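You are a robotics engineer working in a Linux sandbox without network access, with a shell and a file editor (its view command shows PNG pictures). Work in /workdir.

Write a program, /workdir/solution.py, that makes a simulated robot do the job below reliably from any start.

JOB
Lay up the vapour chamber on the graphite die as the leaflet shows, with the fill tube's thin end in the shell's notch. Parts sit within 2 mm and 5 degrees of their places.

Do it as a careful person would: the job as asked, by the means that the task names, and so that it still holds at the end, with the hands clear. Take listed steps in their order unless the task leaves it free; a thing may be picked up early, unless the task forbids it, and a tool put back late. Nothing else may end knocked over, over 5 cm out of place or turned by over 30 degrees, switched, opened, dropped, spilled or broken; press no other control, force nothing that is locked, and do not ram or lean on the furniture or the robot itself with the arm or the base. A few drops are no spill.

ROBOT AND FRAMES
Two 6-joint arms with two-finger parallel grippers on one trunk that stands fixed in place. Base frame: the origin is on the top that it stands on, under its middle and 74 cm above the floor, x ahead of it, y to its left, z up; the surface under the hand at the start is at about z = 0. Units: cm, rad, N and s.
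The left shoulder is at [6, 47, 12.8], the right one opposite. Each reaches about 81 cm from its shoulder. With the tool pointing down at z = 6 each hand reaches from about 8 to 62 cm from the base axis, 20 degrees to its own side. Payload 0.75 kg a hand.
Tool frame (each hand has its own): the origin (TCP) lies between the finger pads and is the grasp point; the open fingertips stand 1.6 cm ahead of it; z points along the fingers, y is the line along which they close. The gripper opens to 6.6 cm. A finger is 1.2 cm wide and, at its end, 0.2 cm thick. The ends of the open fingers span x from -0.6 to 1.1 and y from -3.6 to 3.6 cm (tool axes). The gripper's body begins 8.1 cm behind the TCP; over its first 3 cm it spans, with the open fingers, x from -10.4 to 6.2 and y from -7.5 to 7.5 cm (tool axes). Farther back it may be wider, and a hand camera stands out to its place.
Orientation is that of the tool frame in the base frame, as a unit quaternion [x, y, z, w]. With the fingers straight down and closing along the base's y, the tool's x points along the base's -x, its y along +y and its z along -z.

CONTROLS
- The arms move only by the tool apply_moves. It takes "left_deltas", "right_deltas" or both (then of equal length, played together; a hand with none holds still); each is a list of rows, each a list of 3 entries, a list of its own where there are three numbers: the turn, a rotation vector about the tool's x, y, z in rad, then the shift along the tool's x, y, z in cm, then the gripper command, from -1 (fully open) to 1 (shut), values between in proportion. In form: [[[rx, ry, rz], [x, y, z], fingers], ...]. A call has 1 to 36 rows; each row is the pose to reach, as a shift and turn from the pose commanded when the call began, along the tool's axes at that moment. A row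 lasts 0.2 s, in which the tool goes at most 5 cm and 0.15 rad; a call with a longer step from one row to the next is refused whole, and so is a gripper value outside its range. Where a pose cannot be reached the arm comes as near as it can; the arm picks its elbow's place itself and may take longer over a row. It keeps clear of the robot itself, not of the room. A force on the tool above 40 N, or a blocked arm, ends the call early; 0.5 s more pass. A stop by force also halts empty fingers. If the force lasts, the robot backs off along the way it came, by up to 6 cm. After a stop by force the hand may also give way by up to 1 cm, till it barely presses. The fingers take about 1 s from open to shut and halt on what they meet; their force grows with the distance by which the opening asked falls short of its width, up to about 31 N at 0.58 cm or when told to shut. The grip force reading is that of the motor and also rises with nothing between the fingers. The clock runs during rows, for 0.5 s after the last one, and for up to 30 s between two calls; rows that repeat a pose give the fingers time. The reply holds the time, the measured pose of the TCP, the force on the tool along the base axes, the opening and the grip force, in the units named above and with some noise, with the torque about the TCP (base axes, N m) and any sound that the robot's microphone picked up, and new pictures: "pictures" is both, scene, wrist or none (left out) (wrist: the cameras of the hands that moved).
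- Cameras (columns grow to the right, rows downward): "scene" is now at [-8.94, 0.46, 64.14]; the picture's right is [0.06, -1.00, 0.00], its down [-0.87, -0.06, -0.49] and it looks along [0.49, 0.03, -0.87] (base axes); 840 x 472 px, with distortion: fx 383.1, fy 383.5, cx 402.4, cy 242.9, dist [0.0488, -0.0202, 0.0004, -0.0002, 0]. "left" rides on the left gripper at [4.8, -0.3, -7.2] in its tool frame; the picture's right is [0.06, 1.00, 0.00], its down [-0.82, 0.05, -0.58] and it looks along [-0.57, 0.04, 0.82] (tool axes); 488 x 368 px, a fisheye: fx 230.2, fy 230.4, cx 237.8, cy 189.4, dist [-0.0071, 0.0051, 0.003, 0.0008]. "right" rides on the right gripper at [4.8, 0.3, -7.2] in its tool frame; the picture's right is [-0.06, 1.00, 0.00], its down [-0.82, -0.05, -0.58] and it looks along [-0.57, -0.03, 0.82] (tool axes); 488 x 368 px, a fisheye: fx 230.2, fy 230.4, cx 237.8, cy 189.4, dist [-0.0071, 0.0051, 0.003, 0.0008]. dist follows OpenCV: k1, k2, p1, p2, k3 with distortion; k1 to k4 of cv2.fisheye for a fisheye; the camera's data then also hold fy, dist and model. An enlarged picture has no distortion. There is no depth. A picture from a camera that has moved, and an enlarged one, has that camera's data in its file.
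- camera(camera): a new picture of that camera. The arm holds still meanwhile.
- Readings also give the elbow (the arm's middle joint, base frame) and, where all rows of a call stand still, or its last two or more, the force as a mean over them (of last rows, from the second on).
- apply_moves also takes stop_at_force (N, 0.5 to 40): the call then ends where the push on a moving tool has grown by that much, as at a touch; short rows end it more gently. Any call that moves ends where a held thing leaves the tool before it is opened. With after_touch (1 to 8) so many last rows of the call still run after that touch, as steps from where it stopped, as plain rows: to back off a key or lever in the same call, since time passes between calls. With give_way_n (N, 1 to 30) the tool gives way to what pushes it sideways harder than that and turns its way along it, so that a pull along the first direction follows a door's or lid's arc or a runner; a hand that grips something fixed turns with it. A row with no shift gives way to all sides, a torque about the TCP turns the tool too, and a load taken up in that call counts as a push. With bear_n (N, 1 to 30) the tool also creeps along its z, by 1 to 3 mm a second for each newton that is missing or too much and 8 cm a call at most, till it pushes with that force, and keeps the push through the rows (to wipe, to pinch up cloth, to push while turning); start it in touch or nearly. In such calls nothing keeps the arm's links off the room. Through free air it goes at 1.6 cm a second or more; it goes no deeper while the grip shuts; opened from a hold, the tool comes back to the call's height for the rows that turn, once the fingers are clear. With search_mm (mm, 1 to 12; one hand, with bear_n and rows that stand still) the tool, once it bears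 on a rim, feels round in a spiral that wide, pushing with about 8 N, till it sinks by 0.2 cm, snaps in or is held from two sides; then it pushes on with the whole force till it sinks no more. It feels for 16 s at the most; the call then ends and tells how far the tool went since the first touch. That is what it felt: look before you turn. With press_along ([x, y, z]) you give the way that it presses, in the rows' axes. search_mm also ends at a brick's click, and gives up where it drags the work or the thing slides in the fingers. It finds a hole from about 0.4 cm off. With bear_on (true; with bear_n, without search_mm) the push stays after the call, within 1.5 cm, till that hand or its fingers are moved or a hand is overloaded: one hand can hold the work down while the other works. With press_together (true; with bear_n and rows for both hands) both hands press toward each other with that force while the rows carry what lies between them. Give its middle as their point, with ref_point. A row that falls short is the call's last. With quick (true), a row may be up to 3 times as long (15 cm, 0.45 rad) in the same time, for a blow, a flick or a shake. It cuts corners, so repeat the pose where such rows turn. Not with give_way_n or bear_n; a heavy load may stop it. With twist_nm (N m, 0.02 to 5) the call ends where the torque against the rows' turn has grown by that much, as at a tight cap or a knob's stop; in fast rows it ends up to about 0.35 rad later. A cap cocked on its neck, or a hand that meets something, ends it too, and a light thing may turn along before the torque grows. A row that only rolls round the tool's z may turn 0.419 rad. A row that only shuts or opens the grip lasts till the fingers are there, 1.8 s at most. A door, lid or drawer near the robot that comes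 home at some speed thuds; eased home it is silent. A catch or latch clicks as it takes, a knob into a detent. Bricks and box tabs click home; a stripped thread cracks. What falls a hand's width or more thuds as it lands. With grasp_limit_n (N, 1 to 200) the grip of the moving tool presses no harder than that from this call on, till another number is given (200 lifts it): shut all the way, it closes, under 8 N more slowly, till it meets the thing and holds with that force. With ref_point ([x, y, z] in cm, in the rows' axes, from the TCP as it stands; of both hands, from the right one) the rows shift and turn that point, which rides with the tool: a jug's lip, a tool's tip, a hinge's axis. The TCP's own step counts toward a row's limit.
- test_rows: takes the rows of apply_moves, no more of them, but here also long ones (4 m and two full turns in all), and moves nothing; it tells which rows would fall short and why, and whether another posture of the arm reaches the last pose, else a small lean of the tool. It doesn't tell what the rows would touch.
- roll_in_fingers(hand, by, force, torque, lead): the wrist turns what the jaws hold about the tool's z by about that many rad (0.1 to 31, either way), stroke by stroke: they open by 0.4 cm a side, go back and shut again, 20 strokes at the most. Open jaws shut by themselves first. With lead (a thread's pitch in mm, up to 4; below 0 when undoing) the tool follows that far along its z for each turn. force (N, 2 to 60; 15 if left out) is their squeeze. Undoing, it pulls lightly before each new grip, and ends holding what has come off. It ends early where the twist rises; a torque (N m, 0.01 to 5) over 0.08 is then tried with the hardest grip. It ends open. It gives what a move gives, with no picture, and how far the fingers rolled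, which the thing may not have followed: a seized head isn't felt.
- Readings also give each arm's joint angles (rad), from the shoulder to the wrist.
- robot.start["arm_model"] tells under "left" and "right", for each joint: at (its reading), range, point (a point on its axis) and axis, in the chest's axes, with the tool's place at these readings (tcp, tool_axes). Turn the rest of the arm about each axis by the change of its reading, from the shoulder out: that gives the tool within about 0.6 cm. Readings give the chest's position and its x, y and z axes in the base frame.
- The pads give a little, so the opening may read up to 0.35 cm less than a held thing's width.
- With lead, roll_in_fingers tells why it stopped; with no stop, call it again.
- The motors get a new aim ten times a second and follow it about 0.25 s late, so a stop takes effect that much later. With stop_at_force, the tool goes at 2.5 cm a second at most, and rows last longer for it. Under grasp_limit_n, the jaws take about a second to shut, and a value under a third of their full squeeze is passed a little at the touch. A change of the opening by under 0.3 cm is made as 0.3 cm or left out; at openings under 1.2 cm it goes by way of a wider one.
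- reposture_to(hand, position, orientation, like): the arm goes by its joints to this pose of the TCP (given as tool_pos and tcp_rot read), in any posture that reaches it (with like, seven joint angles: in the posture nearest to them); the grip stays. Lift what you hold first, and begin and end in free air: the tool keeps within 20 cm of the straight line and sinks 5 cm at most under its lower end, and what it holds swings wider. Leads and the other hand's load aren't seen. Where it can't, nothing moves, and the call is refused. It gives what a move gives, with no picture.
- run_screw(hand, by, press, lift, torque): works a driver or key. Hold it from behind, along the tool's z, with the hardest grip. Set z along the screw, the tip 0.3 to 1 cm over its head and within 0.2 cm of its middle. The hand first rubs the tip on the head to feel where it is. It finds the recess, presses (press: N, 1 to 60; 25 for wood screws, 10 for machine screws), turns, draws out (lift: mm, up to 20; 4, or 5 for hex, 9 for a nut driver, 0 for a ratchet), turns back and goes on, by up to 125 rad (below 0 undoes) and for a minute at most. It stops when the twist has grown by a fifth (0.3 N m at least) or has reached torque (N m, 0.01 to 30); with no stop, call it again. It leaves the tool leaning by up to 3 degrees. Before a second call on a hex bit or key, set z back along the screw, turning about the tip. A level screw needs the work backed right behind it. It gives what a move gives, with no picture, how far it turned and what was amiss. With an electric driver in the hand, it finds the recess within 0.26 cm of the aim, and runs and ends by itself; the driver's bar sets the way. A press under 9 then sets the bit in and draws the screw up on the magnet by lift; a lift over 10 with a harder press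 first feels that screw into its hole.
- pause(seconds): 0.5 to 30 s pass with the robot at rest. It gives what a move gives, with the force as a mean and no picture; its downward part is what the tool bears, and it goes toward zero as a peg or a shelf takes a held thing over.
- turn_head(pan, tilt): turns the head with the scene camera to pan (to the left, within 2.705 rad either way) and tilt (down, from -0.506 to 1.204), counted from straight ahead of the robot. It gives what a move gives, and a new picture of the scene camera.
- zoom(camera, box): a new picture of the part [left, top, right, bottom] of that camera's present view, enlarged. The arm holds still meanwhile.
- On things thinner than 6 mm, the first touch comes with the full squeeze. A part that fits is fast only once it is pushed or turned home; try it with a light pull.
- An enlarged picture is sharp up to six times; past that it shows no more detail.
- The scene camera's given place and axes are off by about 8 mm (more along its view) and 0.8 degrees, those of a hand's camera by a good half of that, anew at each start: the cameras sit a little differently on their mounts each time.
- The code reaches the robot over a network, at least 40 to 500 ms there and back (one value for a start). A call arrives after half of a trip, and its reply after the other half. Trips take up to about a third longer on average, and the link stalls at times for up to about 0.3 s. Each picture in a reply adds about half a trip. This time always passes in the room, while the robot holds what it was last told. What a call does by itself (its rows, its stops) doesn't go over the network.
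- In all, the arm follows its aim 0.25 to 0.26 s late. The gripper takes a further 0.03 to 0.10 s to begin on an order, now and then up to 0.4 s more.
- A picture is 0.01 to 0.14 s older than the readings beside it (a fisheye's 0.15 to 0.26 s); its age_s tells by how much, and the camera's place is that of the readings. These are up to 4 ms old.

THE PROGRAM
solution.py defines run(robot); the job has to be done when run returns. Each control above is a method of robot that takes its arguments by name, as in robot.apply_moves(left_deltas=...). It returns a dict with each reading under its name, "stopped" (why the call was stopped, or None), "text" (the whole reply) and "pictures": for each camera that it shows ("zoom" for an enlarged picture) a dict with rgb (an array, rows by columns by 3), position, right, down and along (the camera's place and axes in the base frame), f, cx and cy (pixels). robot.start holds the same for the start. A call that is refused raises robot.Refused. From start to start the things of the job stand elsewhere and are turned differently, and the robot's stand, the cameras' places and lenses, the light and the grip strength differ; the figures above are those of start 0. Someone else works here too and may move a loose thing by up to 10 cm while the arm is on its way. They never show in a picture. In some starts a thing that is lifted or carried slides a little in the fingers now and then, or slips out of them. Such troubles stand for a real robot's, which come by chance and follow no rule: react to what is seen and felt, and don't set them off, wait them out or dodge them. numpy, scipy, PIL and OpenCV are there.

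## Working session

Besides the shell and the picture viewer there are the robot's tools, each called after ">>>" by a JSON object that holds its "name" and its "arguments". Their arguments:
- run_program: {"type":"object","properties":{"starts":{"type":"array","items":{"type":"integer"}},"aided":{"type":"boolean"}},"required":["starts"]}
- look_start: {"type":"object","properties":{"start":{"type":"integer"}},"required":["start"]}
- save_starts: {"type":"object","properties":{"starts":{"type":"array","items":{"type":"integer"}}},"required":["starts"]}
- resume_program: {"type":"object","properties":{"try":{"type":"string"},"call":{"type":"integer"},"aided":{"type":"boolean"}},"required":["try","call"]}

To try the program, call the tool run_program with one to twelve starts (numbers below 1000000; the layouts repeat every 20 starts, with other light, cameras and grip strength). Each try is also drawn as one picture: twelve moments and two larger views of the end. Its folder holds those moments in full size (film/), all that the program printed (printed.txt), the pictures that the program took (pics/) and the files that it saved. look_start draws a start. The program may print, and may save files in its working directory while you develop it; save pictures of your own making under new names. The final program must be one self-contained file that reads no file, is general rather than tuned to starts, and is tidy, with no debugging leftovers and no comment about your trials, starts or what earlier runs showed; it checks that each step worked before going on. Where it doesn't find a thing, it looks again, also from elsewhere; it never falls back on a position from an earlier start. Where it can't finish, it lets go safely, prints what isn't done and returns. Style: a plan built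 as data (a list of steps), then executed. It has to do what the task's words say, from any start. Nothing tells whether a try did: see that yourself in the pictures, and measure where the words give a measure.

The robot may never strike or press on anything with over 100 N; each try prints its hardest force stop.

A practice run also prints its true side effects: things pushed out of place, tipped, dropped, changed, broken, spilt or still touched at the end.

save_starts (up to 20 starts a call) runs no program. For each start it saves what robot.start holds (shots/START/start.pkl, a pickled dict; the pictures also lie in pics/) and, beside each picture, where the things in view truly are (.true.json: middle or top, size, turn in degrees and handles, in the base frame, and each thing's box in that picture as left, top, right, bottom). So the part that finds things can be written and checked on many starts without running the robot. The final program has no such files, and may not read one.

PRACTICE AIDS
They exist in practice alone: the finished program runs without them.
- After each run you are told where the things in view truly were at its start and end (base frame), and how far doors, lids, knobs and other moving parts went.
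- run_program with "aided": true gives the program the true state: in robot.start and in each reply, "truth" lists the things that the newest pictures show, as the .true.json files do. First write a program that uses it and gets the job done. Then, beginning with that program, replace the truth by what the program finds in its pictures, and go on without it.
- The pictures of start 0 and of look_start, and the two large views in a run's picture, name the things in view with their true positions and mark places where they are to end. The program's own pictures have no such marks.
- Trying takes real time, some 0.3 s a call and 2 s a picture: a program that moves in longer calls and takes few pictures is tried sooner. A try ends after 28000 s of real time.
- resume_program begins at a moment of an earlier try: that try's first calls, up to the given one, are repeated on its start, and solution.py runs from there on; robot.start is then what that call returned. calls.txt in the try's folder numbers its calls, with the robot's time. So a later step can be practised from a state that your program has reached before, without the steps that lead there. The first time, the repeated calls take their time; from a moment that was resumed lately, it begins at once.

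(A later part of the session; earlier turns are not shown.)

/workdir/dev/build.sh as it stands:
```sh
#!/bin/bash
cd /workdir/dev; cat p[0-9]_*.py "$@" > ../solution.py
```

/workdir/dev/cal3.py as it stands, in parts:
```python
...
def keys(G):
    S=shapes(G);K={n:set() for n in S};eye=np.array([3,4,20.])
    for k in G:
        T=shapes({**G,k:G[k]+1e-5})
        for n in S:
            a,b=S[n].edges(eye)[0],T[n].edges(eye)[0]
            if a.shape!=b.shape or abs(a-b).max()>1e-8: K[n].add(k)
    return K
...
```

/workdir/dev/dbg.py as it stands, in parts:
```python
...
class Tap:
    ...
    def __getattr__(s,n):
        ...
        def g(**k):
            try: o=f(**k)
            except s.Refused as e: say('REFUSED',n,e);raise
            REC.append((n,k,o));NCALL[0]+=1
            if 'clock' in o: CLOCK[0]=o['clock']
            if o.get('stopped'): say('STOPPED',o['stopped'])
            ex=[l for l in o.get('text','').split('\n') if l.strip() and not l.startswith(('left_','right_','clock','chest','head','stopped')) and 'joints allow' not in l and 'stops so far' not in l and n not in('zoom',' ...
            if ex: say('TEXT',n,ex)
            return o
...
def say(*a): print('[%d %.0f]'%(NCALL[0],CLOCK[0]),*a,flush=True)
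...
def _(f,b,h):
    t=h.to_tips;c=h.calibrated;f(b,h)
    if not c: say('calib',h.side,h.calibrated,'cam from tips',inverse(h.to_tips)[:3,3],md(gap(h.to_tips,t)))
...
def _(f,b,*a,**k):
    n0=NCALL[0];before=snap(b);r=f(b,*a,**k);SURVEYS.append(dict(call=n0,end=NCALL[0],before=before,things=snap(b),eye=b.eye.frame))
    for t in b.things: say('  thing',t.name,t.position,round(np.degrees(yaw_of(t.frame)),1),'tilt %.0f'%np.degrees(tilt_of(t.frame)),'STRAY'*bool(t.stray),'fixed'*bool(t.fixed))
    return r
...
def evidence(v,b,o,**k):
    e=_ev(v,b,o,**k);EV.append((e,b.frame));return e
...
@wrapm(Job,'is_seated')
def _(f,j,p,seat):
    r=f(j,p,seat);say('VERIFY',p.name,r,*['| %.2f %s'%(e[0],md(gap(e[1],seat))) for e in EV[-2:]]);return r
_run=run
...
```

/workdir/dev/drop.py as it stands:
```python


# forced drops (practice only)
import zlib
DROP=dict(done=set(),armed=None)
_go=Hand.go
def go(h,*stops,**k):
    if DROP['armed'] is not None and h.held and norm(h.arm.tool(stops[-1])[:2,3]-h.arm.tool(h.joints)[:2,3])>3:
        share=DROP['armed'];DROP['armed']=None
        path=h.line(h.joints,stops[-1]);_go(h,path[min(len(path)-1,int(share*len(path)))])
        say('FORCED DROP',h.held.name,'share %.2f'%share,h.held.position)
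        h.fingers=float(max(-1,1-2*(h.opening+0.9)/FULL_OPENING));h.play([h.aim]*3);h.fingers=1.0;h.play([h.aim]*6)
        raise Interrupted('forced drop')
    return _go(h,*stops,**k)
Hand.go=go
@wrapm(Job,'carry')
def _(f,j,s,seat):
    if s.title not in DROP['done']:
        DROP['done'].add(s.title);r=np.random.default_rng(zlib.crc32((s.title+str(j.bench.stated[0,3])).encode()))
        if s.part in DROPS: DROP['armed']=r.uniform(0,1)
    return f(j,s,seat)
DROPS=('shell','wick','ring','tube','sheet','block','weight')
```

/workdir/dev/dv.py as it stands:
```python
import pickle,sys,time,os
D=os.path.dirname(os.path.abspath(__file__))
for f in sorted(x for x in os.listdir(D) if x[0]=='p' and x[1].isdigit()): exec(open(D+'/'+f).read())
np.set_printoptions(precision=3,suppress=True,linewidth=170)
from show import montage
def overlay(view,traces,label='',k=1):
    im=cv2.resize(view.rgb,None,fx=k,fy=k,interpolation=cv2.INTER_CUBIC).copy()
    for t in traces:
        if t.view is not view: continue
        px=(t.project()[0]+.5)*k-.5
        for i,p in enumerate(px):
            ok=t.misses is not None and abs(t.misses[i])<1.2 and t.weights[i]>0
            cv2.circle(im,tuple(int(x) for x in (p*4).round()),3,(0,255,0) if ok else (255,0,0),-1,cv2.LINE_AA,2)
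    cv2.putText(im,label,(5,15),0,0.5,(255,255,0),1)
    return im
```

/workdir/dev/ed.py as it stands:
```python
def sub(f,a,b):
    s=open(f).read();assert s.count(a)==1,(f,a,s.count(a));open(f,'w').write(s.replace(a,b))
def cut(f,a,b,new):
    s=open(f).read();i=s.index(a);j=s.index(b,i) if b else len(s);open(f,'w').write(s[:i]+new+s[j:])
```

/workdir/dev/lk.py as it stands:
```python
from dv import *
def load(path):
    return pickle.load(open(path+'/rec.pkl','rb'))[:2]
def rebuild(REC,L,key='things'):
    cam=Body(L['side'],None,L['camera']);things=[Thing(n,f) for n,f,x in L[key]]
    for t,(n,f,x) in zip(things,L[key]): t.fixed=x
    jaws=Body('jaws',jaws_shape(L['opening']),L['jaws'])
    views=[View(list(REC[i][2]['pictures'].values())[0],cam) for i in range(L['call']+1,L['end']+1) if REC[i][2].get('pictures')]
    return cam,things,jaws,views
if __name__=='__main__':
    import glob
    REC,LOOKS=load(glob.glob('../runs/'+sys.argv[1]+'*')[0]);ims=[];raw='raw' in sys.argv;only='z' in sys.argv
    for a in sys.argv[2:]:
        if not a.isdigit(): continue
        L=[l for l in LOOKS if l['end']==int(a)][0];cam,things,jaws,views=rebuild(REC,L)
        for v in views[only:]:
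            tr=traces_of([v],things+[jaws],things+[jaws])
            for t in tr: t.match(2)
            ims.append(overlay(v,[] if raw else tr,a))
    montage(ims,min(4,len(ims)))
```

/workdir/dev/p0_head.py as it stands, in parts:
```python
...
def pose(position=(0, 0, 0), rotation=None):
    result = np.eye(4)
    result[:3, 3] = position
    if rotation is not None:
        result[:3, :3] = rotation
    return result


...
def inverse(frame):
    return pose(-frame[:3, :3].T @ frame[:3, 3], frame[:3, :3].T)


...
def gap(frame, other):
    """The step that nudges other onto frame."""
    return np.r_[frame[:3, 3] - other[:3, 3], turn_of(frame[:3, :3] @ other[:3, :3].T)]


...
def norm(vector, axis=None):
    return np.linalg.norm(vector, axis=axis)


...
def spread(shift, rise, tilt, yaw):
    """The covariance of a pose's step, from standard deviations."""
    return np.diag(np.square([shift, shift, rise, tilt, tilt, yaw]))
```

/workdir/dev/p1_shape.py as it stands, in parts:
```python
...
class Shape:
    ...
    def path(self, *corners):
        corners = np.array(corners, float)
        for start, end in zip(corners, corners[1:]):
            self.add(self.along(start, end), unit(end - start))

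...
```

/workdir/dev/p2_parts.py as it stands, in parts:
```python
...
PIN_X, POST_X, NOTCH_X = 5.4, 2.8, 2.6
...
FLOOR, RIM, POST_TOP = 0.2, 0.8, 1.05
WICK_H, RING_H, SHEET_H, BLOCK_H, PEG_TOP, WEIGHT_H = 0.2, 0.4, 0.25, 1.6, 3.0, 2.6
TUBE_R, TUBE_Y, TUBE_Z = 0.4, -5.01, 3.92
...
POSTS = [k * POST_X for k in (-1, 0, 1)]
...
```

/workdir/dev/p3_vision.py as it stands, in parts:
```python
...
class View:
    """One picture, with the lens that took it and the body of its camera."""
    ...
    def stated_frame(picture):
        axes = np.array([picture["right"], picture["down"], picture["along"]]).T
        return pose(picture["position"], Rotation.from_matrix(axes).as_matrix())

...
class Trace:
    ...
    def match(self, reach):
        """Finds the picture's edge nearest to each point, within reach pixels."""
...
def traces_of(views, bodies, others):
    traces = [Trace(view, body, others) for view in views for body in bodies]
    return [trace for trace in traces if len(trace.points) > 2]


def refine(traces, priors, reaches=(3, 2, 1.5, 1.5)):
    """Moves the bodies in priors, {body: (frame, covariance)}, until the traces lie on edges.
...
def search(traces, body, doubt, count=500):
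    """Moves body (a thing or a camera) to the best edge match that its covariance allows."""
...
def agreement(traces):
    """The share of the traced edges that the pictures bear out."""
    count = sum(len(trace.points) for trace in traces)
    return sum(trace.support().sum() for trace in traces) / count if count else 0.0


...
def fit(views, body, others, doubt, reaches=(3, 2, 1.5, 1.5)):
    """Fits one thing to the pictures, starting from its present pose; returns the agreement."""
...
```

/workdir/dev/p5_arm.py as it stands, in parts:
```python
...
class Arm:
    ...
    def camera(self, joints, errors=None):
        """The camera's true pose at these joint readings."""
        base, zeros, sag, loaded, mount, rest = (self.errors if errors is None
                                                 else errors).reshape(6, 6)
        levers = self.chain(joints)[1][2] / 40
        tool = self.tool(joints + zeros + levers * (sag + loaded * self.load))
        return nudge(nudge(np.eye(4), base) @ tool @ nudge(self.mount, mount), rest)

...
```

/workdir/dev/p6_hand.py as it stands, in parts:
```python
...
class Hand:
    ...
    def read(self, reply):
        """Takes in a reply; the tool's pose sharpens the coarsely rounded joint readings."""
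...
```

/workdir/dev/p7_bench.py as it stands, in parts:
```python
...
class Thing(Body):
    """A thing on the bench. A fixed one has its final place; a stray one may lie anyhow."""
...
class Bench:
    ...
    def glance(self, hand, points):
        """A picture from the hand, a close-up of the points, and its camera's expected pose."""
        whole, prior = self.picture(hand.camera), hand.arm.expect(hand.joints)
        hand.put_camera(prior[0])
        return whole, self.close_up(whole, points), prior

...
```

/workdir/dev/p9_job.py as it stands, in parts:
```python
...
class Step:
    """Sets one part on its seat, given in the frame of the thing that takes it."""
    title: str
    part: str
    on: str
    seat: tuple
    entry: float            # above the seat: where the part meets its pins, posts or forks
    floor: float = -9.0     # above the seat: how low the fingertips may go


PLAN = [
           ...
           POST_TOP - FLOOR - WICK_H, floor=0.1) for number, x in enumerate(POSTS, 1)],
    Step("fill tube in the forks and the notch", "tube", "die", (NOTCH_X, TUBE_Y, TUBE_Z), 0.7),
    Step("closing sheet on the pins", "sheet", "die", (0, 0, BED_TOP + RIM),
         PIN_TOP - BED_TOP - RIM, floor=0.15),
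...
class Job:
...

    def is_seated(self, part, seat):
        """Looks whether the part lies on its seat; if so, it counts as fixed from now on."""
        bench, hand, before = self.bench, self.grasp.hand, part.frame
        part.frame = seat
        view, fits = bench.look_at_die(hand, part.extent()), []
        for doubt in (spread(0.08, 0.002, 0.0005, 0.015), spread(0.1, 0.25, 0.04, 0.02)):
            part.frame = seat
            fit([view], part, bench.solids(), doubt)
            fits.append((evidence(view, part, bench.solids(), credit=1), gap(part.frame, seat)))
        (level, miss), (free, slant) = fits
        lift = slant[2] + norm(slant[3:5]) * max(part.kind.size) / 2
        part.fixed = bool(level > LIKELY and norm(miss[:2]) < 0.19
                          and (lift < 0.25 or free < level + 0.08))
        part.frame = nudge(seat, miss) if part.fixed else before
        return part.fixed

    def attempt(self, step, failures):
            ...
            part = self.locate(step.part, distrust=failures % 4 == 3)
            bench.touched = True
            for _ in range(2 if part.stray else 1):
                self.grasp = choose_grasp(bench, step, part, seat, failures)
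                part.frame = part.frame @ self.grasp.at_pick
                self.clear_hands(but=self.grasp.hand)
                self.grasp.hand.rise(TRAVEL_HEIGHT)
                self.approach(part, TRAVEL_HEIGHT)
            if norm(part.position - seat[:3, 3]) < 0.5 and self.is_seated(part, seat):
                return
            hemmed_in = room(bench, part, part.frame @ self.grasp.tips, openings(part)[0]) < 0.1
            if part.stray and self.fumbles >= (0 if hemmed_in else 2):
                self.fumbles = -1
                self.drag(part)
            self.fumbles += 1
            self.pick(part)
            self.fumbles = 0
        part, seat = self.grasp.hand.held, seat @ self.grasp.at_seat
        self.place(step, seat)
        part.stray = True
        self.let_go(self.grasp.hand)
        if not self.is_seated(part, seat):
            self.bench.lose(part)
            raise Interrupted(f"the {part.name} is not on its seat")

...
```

View /tmp/v.png

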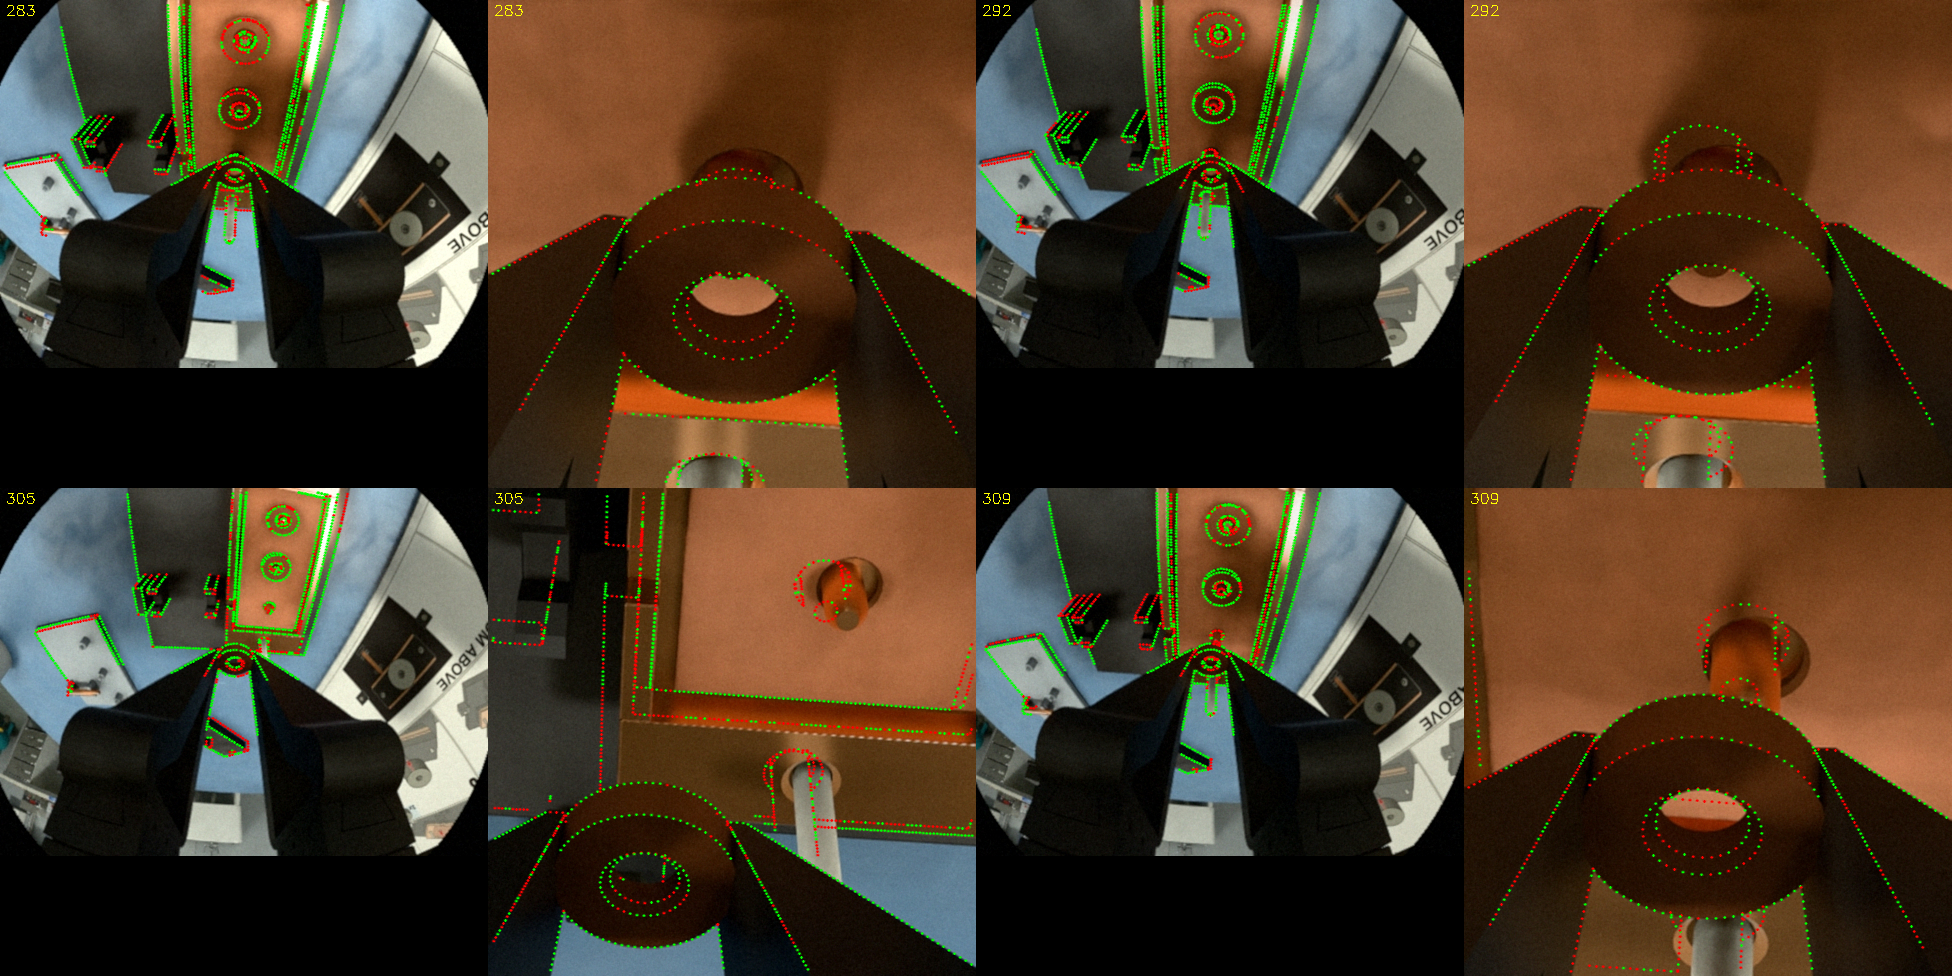

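```bash
cd /workdir/dev; export OMP_NUM_THREADS=1 OPENBLAS_NUM_THREADS=1; cat > u1.py <<'E'
from lk import *
import glob
for run in sys.argv[1:]:
    REC,LOOKS=load(glob.glob('../runs/'+run+'*')[0])
    print(run, list(REC[LOOKS[3]['call']+1][2].keys())[:30])
    rows=[]
    for L in LOOKS:
        i=L['call'];side=L['side']
        recs=[REC[k][2] for k in range(i,L['end']+1)]
        pics=[list(r['pictures'].values())[0] for r in recs[1:]]
        if len(pics)<2: continue
        F=[View.stated_frame(p) for p in pics]
        g=gap(F[1],F[0])
        rows.append([L['end'],pics[0].get('age_s',-1),pics[1].get('age_s',-1),*[r.get('clock',np.nan)-recs[0].get('clock',np.nan) for r in recs[1:3]],norm(g[:3])*10,np.degrees(norm(g[3:]))])
    rows=np.array(rows);print(rows[:6]);print(np.nanmean(rows,0),np.nanmax(rows,0))
    print({k:v for k,v in pics[0].items() if k!='rgb'});print(recs[1]['text'])
E
python u1.py 021_start29 021_start24; grep -nE "^ ?(28[0-9]|30[2-9])" ../runs/021_start29/calls.txt | cut -c1-120
```

```text
021_start29 ['stopped', 'text', 'taken', 'pictures']
[[19.     0.153  0.17     nan    nan  0.1    0.021]
 [22.     0.156  0.163    nan    nan  0.1    0.011]
 [25.     0.166  0.169    nan    nan  0.     0.007]
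 [33.     0.182  0.166    nan    nan  0.412  0.057]
 [37.     0.157  0.174    nan    nan  0.141  0.02 ]
 [45.     0.159  0.153    nan    nan  0.     0.008]]
[273.34    0.183   0.184     nan     nan   0.139   0.02 ] [513.      0.259   0.259     nan     nan   0.943   0.137]
{'position': array([35.71,  3.23, 15.61]), 'right': array([-0.896,  0.444, -0.01 ]), 'down': array([0.135, 0.294, 0.946]), 'along': array([ 0.423,  0.846, -0.324]), 'f': 230.2, 'cx': 237.8, 'cy': 189.4, 'fy': 230.4, 'dist': array([-0.007,  0.005,  0.003,  0.001]), 'model': 'fisheye', 'age_s': 0.238}
taken
021_start24 ['stopped', 'text', 'taken', 'pictures']
[[16.     0.21   0.206    nan    nan  0.458  0.073]
 [19.     0.223  0.208    nan    nan  0.316  0.087]
 [22.     0.204  0.199    nan    nan  0.1    0.014]
 [29.     0.215  0.21     nan    nan  0.     0.012]
 [34.     0.219  0.214    nan    nan  3.344  0.127]
 [40.     0.196  0.191    nan    nan  0.1    0.009]]
[268.71    0.21    0.21      nan     nan   0.175   0.02 ] [513.      0.231   0.231     nan     nan   3.344   0.224]
{'position': array([39.58, -4.7 , 18.61]), 'right': array([-0.994,  0.001, -0.106]), 'down': array([-0.077,  0.683,  0.727]), 'along': array([ 0.073,  0.731, -0.679]), 'f': 230.2, 'cx': 237.8, 'cy': 189.4, 'fy': 230.4, 'dist': array([-0.007,  0.005,  0.003,  0.001]), 'model': 'fisheye', 'age_s': 0.208}
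taken
280:280 343.6 s apply_moves
281:281 345.4 s apply_moves
282:282 345.5 s camera
283:283 345.7 s zoom
284:284 348.9 s apply_moves
285:285 350.8 s apply_moves
286:286 352.6 s apply_moves
287:287 354.4 s apply_moves
288:288 356.2 s apply_moves
289:289 358.0 s apply_moves
302:302 377.5 s apply_moves
303:303 378.3 s apply_moves
304:304 378.4 s camera
305:305 378.5 s zoom
306:306 380.9 s apply_moves
307:307 382.5 s apply_moves
308:308 382.6 s camera
309:309 382.8 s zoom/workdir/dev/u1.py:15: RuntimeWarning: Mean of empty slice
  rows=np.array(rows);print(rows[:6]);print(np.nanmean(rows,0),np.nanmax(rows,0))
/workdir/dev/u1.py:15: RuntimeWarning: All-NaN slice encountered
  rows=np.array(rows);print(rows[:6]);print(np.nanmean(rows,0),np.nanmax(rows,0))
```

```bash
cd /workdir/dev; export OMP_NUM_THREADS=1 OPENBLAS_NUM_THREADS=1; cat > u2.py <<'E'
from lk import *
import glob
REC,LOOKS=load(glob.glob('../runs/'+sys.argv[1]+'*')[0]);ims=[]
def md(g): return '%s mm %s deg'%((g[:3]*10).round(1),np.degrees(g[3:]).round(2))
for a in sys.argv[2:]:
    L=[l for l in LOOKS if l['end']==int(a)][0];cam,things,jaws,views=rebuild(REC,L)
    F0=cam.frame;rel=[(b,inverse(F0)@b.frame) for b in [jaws]+([things[L['held']]] if L['held'] is not None else [])]
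    def tr(vs):
        for b,r in rel: b.frame=cam.frame@r
        return traces_of(vs,[t for t in things if t.fixed],things+[jaws])
    def ag(vs):
        t=tr(vs)
        for x in t: x.match(1.5)
        return '%.2f/%d'%(agreement(t),sum(len(x.points) for x in t))
    print(a,'run',ag(views[:1]),ag(views[1:]))
    d=spread(0.2,0.2,0.01,0.01)
    for nm,vs in (('whole',views[:1]),('close',views[1:]),('both',views)):
        cam.frame=F0;search(tr(vs),cam,d,1000);refine(tr(vs),{cam:(F0,d)})
        print('  ',nm,ag(views[:1]),ag(views[1:]),'tips',md(gap(cam.frame@rel[0][1],L['jaws'])))
E
python u2.py 021_start29 272 276 283 292 301 305 309 312 322
```

```text
272 run 0.50/1023 0.46/830
   whole 0.63/1011 0.22/838 tips [ 0.6 -0.7  0.3] mm [-0.3   0.18  0.17] deg
   close 0.48/1030 0.47/826 tips [ 0.2  0.1 -0.2] mm [-0.24  0.23  0.1 ] deg
   both 0.51/1022 0.45/828 tips [-0.1 -0.   0.1] mm [ 0.07 -0.08 -0.02] deg
276 run 0.53/1026 0.27/144
   whole 0.53/1030 0.19/145 tips [ 0.1 -0.1  0. ] mm [-0.09  0.03  0.03] deg
   close 0.40/1042 0.43/122 tips [-0.   0.8 -1. ] mm [-0.32 -0.    0.14] deg
   both 0.53/1031 0.28/143 tips [ 0.  -0.1 -0.1] mm [ 0.1   0.04 -0.02] deg
283 run 0.51/1079 0.48/98
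   whole 0.55/1082 0.14/113 tips [ 0.1 -0.9  0.2] mm [-0.21 -0.    0.07] deg
   close 0.50/1074 0.49/98 tips [-0.  -0.2 -0.2] mm [-0.01 -0.13  0.06] deg
   both 0.53/1078 0.47/99 tips [ 0.  -0.7 -0.5] mm [ 0.62  0.14 -0.02] deg
292 run 0.53/1079 0.16/133
   whole 0.53/1083 0.13/135 tips [ 0.  -0.3  0.2] mm [-0.19 -0.07  0.04] deg
   close 0.26/1097 0.51/104 tips [-1.   1.2 -2.6] mm [ 0.24  0.16 -0.16] deg
   both 0.53/1079 0.15/133 tips [ 0.1 -0.3 -0. ] mm [ 0.12 -0.01  0.14] deg
301 run 0.50/1090 0.52/85
   whole 0.51/1097 0.13/98 tips [ 0.1 -1.2 -0.1] mm [-0.17  0.23  0.04] deg
   close 0.48/1088 0.53/85 tips [-0.   0.1  0.1] mm [0.12 0.12 0.07] deg
   both 0.51/1088 0.51/84 tips [ 0.  -0.2 -0.2] mm [-0.01  0.2   0.01] deg
305 run 0.58/1001 0.21/847
   whole 0.60/993 0.14/835 tips [ 0.6 -0.3 -0.2] mm [0.07 0.29 0.22] deg
   close 0.28/1016 0.40/815 tips [-2.2 -0.5 -1.2] mm [0.61 0.35 0.2 ] deg
   both 0.28/1012 0.39/818 tips [-2.5 -0.6 -2. ] mm [ 0.65 -0.12 -0.43] deg
309 run 0.50/1045 0.09/177
   whole 0.49/1041 0.12/176 tips [ 0.1 -0.2 -0. ] mm [-0.23  0.14  0.05] deg
   close 0.34/1051 0.36/179 tips [-0.7  2.6  0.7] mm [ 0.12 -0.07 -0.97] deg
   both 0.50/1039 0.09/177 tips [ 0.  -0.  -0.1] mm [-0.13  0.11 -0.03] deg
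312 run 0.49/1077 0.40/104
   whole 0.50/1077 0.12/124 tips [ 0.1 -1.   0.2] mm [-0.32  0.08  0.09] deg
   close 0.40/1096 0.46/106 tips [-0.1 -1.2 -1.1] mm [ 0.05 -0.02  0.11] deg
   both 0.49/1081 0.44/104 tips [-0.  -0.2 -0.2] mm [ 0.21  0.01 -0.03] deg
322 run 0.55/1021 0.27/352
   whole 0.55/1020 0.14/349 tips [ 0.3  0.3 -0.1] mm [-0.09  0.15  0.22] deg
   close 0.37/1031 0.35/375 tips [-0.5  1.8  0.7] mm [ 0.07  0.17 -0.28] deg
   both 0.55/1020 0.28/351 tips [-0.1  0.   0. ] mm [-0.   -0.07 -0.01] deg
```

```bash
cd /workdir/dev; export OMP_NUM_THREADS=1 OPENBLAS_NUM_THREADS=1; cat > u3.py <<'E'
from lk import *
import glob
for run in sys.argv[1:]:
    d=glob.glob('../runs/'+run+'*')[0];REC,LOOKS=load(d)
    T={int(l.split()[0]):float(l.split()[1]) for l in open(d+'/calls.txt') if l.split()[0].isdigit()}
    def tool(r,s): return pose(r[s+'_tool_pos'],Rotation.from_quat(r[s+'_tcp_rot']).as_matrix())
    rows=[]
    for L in LOOKS:
        i=L['call'];s=L['side'];mount=inverse(tool(REC[0][2],s))@View.stated_frame(REC[0][2]['pictures'][s])
        if s+'_tool_pos' not in REC[i][2]: continue
        pics=[list(REC[k][2]['pictures'].values())[0] for k in range(i+1,L['end']+1) if REC[k][2].get('pictures')]
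        t0=tool(REC[i][2],s);n=len(list(REC[i][1].values())[0])
        rows.append([L['end'],n,T[L['end']]-T[i],*[10*norm(gap(View.stated_frame(p)@inverse(mount),t0)[:3]) for p in pics[:2]]])
    rows=np.array([r for r in rows if len(r)==5]);print(run,len(rows),'dt',np.median(rows[:,2]),'moved to whole, zoom: pct50/90/max',np.percentile(rows[:,3],[50,90,100]),np.percentile(rows[:,4],[50,90,100]))
    if '29' in run: print(rows[(rows[:,0]>268)&(rows[:,0]<325)])
E
python u3.py 021_start29 021_start24 021_start23 021_start36
```

```text
021_start29 97 dt 0.2999999999999545 moved to whole, zoom: pct50/90/max [0.687 1.948 2.477] [0.725 1.893 2.775]
[[272.      7.      0.2     0.585   0.513]
 [276.      5.      0.2     0.541   0.567]
 [283.      6.      0.3     0.743   1.076]
 [292.      6.      0.2     0.44    0.444]
 [301.      6.      0.3     0.687   0.718]
 [305.      1.      0.2     0.484   0.44 ]
 [309.      5.      0.3     1.235   1.465]
 [312.      5.      0.3     0.471   0.529]
 [315.      2.      0.3     0.563   0.563]
 [322.      2.      0.3     0.694   0.69 ]]
021_start24 100 dt 0.6999999999999975 moved to whole, zoom: pct50/90/max [1.286 3.442 4.203] [1.391 3.448 4.215]
021_start23 90 dt 0.8000000000000114 moved to whole, zoom: pct50/90/max [1.072 2.367 3.028] [1.144 2.427 3.284]
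021_start36 96 dt 0.39999999999997726 moved to whole, zoom: pct50/90/max [0.909 2.579 3.286] [1.062 2.582 3.502]
```

```bash
cd /workdir/dev; python - <<'E'
from ed import *
sub('p7_bench.py','''        """A picture from the hand, a close-up of the points, and its camera's expected pose."""
''','''        """A picture from the hand at rest, a close-up of the points, and the expected camera."""
        hand.read(self.robot.pause(seconds=0.6))
''')
sub('p9_job.py','''    floor: float = -9.0     # above the seat: how low the fingertips may go
''','''    floor: float = -9.0     # above the seat: how low the fingertips may go
    slack: float = 0.19     # how far beside its seat the part may be seen to lie
''')
sub('p9_job.py','''    Step("fill tube in the forks and the notch", "tube", "die", (NOTCH_X, TUBE_Y, TUBE_Z), 0.7),
''','''    Step("fill tube in the forks and the notch", "tube", "die", (NOTCH_X, TUBE_Y, TUBE_Z), 0.7,
         slack=0.15),
''')
sub('p9_job.py','def is_seated(self, part, seat):','def is_seated(self, step, part, seat):')
sub('p9_job.py','norm(miss[:2]) < 0.19','norm(miss[:2]) < step.slack')
sub('p9_job.py','< 0.5 and self.is_seated(part, seat):','< 0.5 and self.is_seated(step, part, seat):')
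sub('p9_job.py','if not self.is_seated(part, seat):','if not self.is_seated(step, part, seat):')
sub('dbg.py','''def _(f,j,p,seat):
    r=f(j,p,seat);say('VERIFY\'''','''def _(f,j,st,p,seat):
    r=f(j,st,p,seat);say('VERIFY\'''')
sub('dbg.py',"and n not in('zoom','camera')]","and n not in('zoom','camera','pause')]")
E
grep -n "is_seated" drop.py; cat > u4.py <<'E'
from lk import *
import glob
# evidence for an absent ring / present ring, level and free
for run in sys.argv[1:]:
    d=glob.glob('../runs/'+run+'*')[0];REC,LOOKS=load(d)
    ends=[int(l.split()[0][1:]) for l in open(d+'/printed.txt') if 'VERIFY' in l and (' ring ' in l or ' wick ' in l or ' shell ' in l)]
    for e in ends:
        L=[l for l in LOOKS if l['end']==e][0];cam,things,jaws,views=rebuild(REC,L)
        shell=[t for t in things if t.name=='shell'][0];out=[]
        for name,seat in [('wick',(0,0,FLOOR))]+[('ring',(x,0,FLOOR+WICK_H)) for x in POSTS]:
            S=shell.frame@pose(seat);there=[t for t in things if t.name==name and norm(t.position-S[:3,3])<0.5]
            p=Thing(name,S);oth=[t for t in things if t not in there]+[jaws];ev=[]
            for doubt in (spread(0.08, 0.002, 0.0005, 0.015), spread(0.1, 0.25, 0.04, 0.02)):
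                p.frame=S;fit(views[1:],p,oth,doubt);ev.append(evidence(views[1],p,oth,credit=1))
            if ev[0]>-1: out.append('%s%s %.2f %.2f'%(name,'+' if there else '-',*ev))
        print(run,e,' | '.join(out))
E
export OMP_NUM_THREADS=1 OPENBLAS_NUM_THREADS=1; python u4.py 021_start29 021_start24 021_start23 021_start36
```

```text
021_start29 67 wick- 0.04 0.16 | ring- -0.13 -0.13 | ring- -0.13 -0.12 | ring- -0.18 -0.18
021_start29 182 wick+ 0.16 0.27 | ring- -0.10 -0.10 | ring- -0.10 -0.06 | ring- -0.13 -0.09
021_start29 216 wick+ 0.22 0.21 | ring+ 0.14 0.22 | ring- -0.25 -0.10
021_start29 253 wick+ 0.13 0.26 | ring+ 0.13 0.20 | ring- -0.15 -1.00
021_start29 322 wick+ 0.35 0.40 | ring+ 0.12 0.25
021_start24 81 wick- -0.09 0.02 | ring- -0.11 -0.11 | ring- -0.13 -0.16 | ring- -0.20 -0.18
021_start24 134 wick+ 0.16 0.26 | ring- -0.06 -0.01 | ring- -0.08 -0.03 | ring- -0.19 -0.06
021_start24 214 wick+ 0.01 0.06 | ring+ 0.12 0.21
021_start24 251 wick+ 0.23 0.18 | ring+ 0.41 0.43 | ring+ 0.22 0.37 | ring- -0.18 -0.12
021_start24 291 wick+ 0.19 0.27 | ring+ -0.22 -0.23 | ring+ 0.31 0.33
021_start23 64 wick- 0.03 0.02 | ring- -0.14 -0.14 | ring- -0.14 -0.15 | ring- -0.14 -0.15
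021_start23 95 wick+ 0.19 0.27 | ring- -0.08 -0.08 | ring- -0.10 -0.08 | ring- -0.10 -0.06
021_start23 163 wick+ 0.13 0.17 | ring+ 0.17 0.21 | ring- -0.27 -0.25
021_start23 203 wick+ 0.14 0.18 | ring+ 0.43 0.45 | ring+ 0.31 0.37 | ring- -0.21 -0.20
021_start23 246 wick+ 0.08 0.17 | ring+ 0.04 0.04 | ring+ 0.32 0.35
021_start36 57 wick- -0.12 0.09 | ring- -0.21 -0.20 | ring- -0.18 -0.12 | ring- -0.17 -0.18
021_start36 92 wick+ 0.21 0.22 | ring- -0.14 -0.08 | ring- -0.12 -0.05 | ring- -0.22 -0.07
021_start36 137 wick+ 0.26 0.25 | ring+ 0.32 0.35 | ring- -0.30 -0.30
021_start36 190 wick+ 0.22 0.26 | ring+ 0.10 0.18
021_start36 225 wick+ 0.16 0.12 | ring+ 0.22 0.27
```

```bash
cd /workdir/dev; ./build.sh dbg.py; python -c "
import sys;sys.path.insert(0,'/workdir');import solution;print('ok')"
```

```text
ok
```

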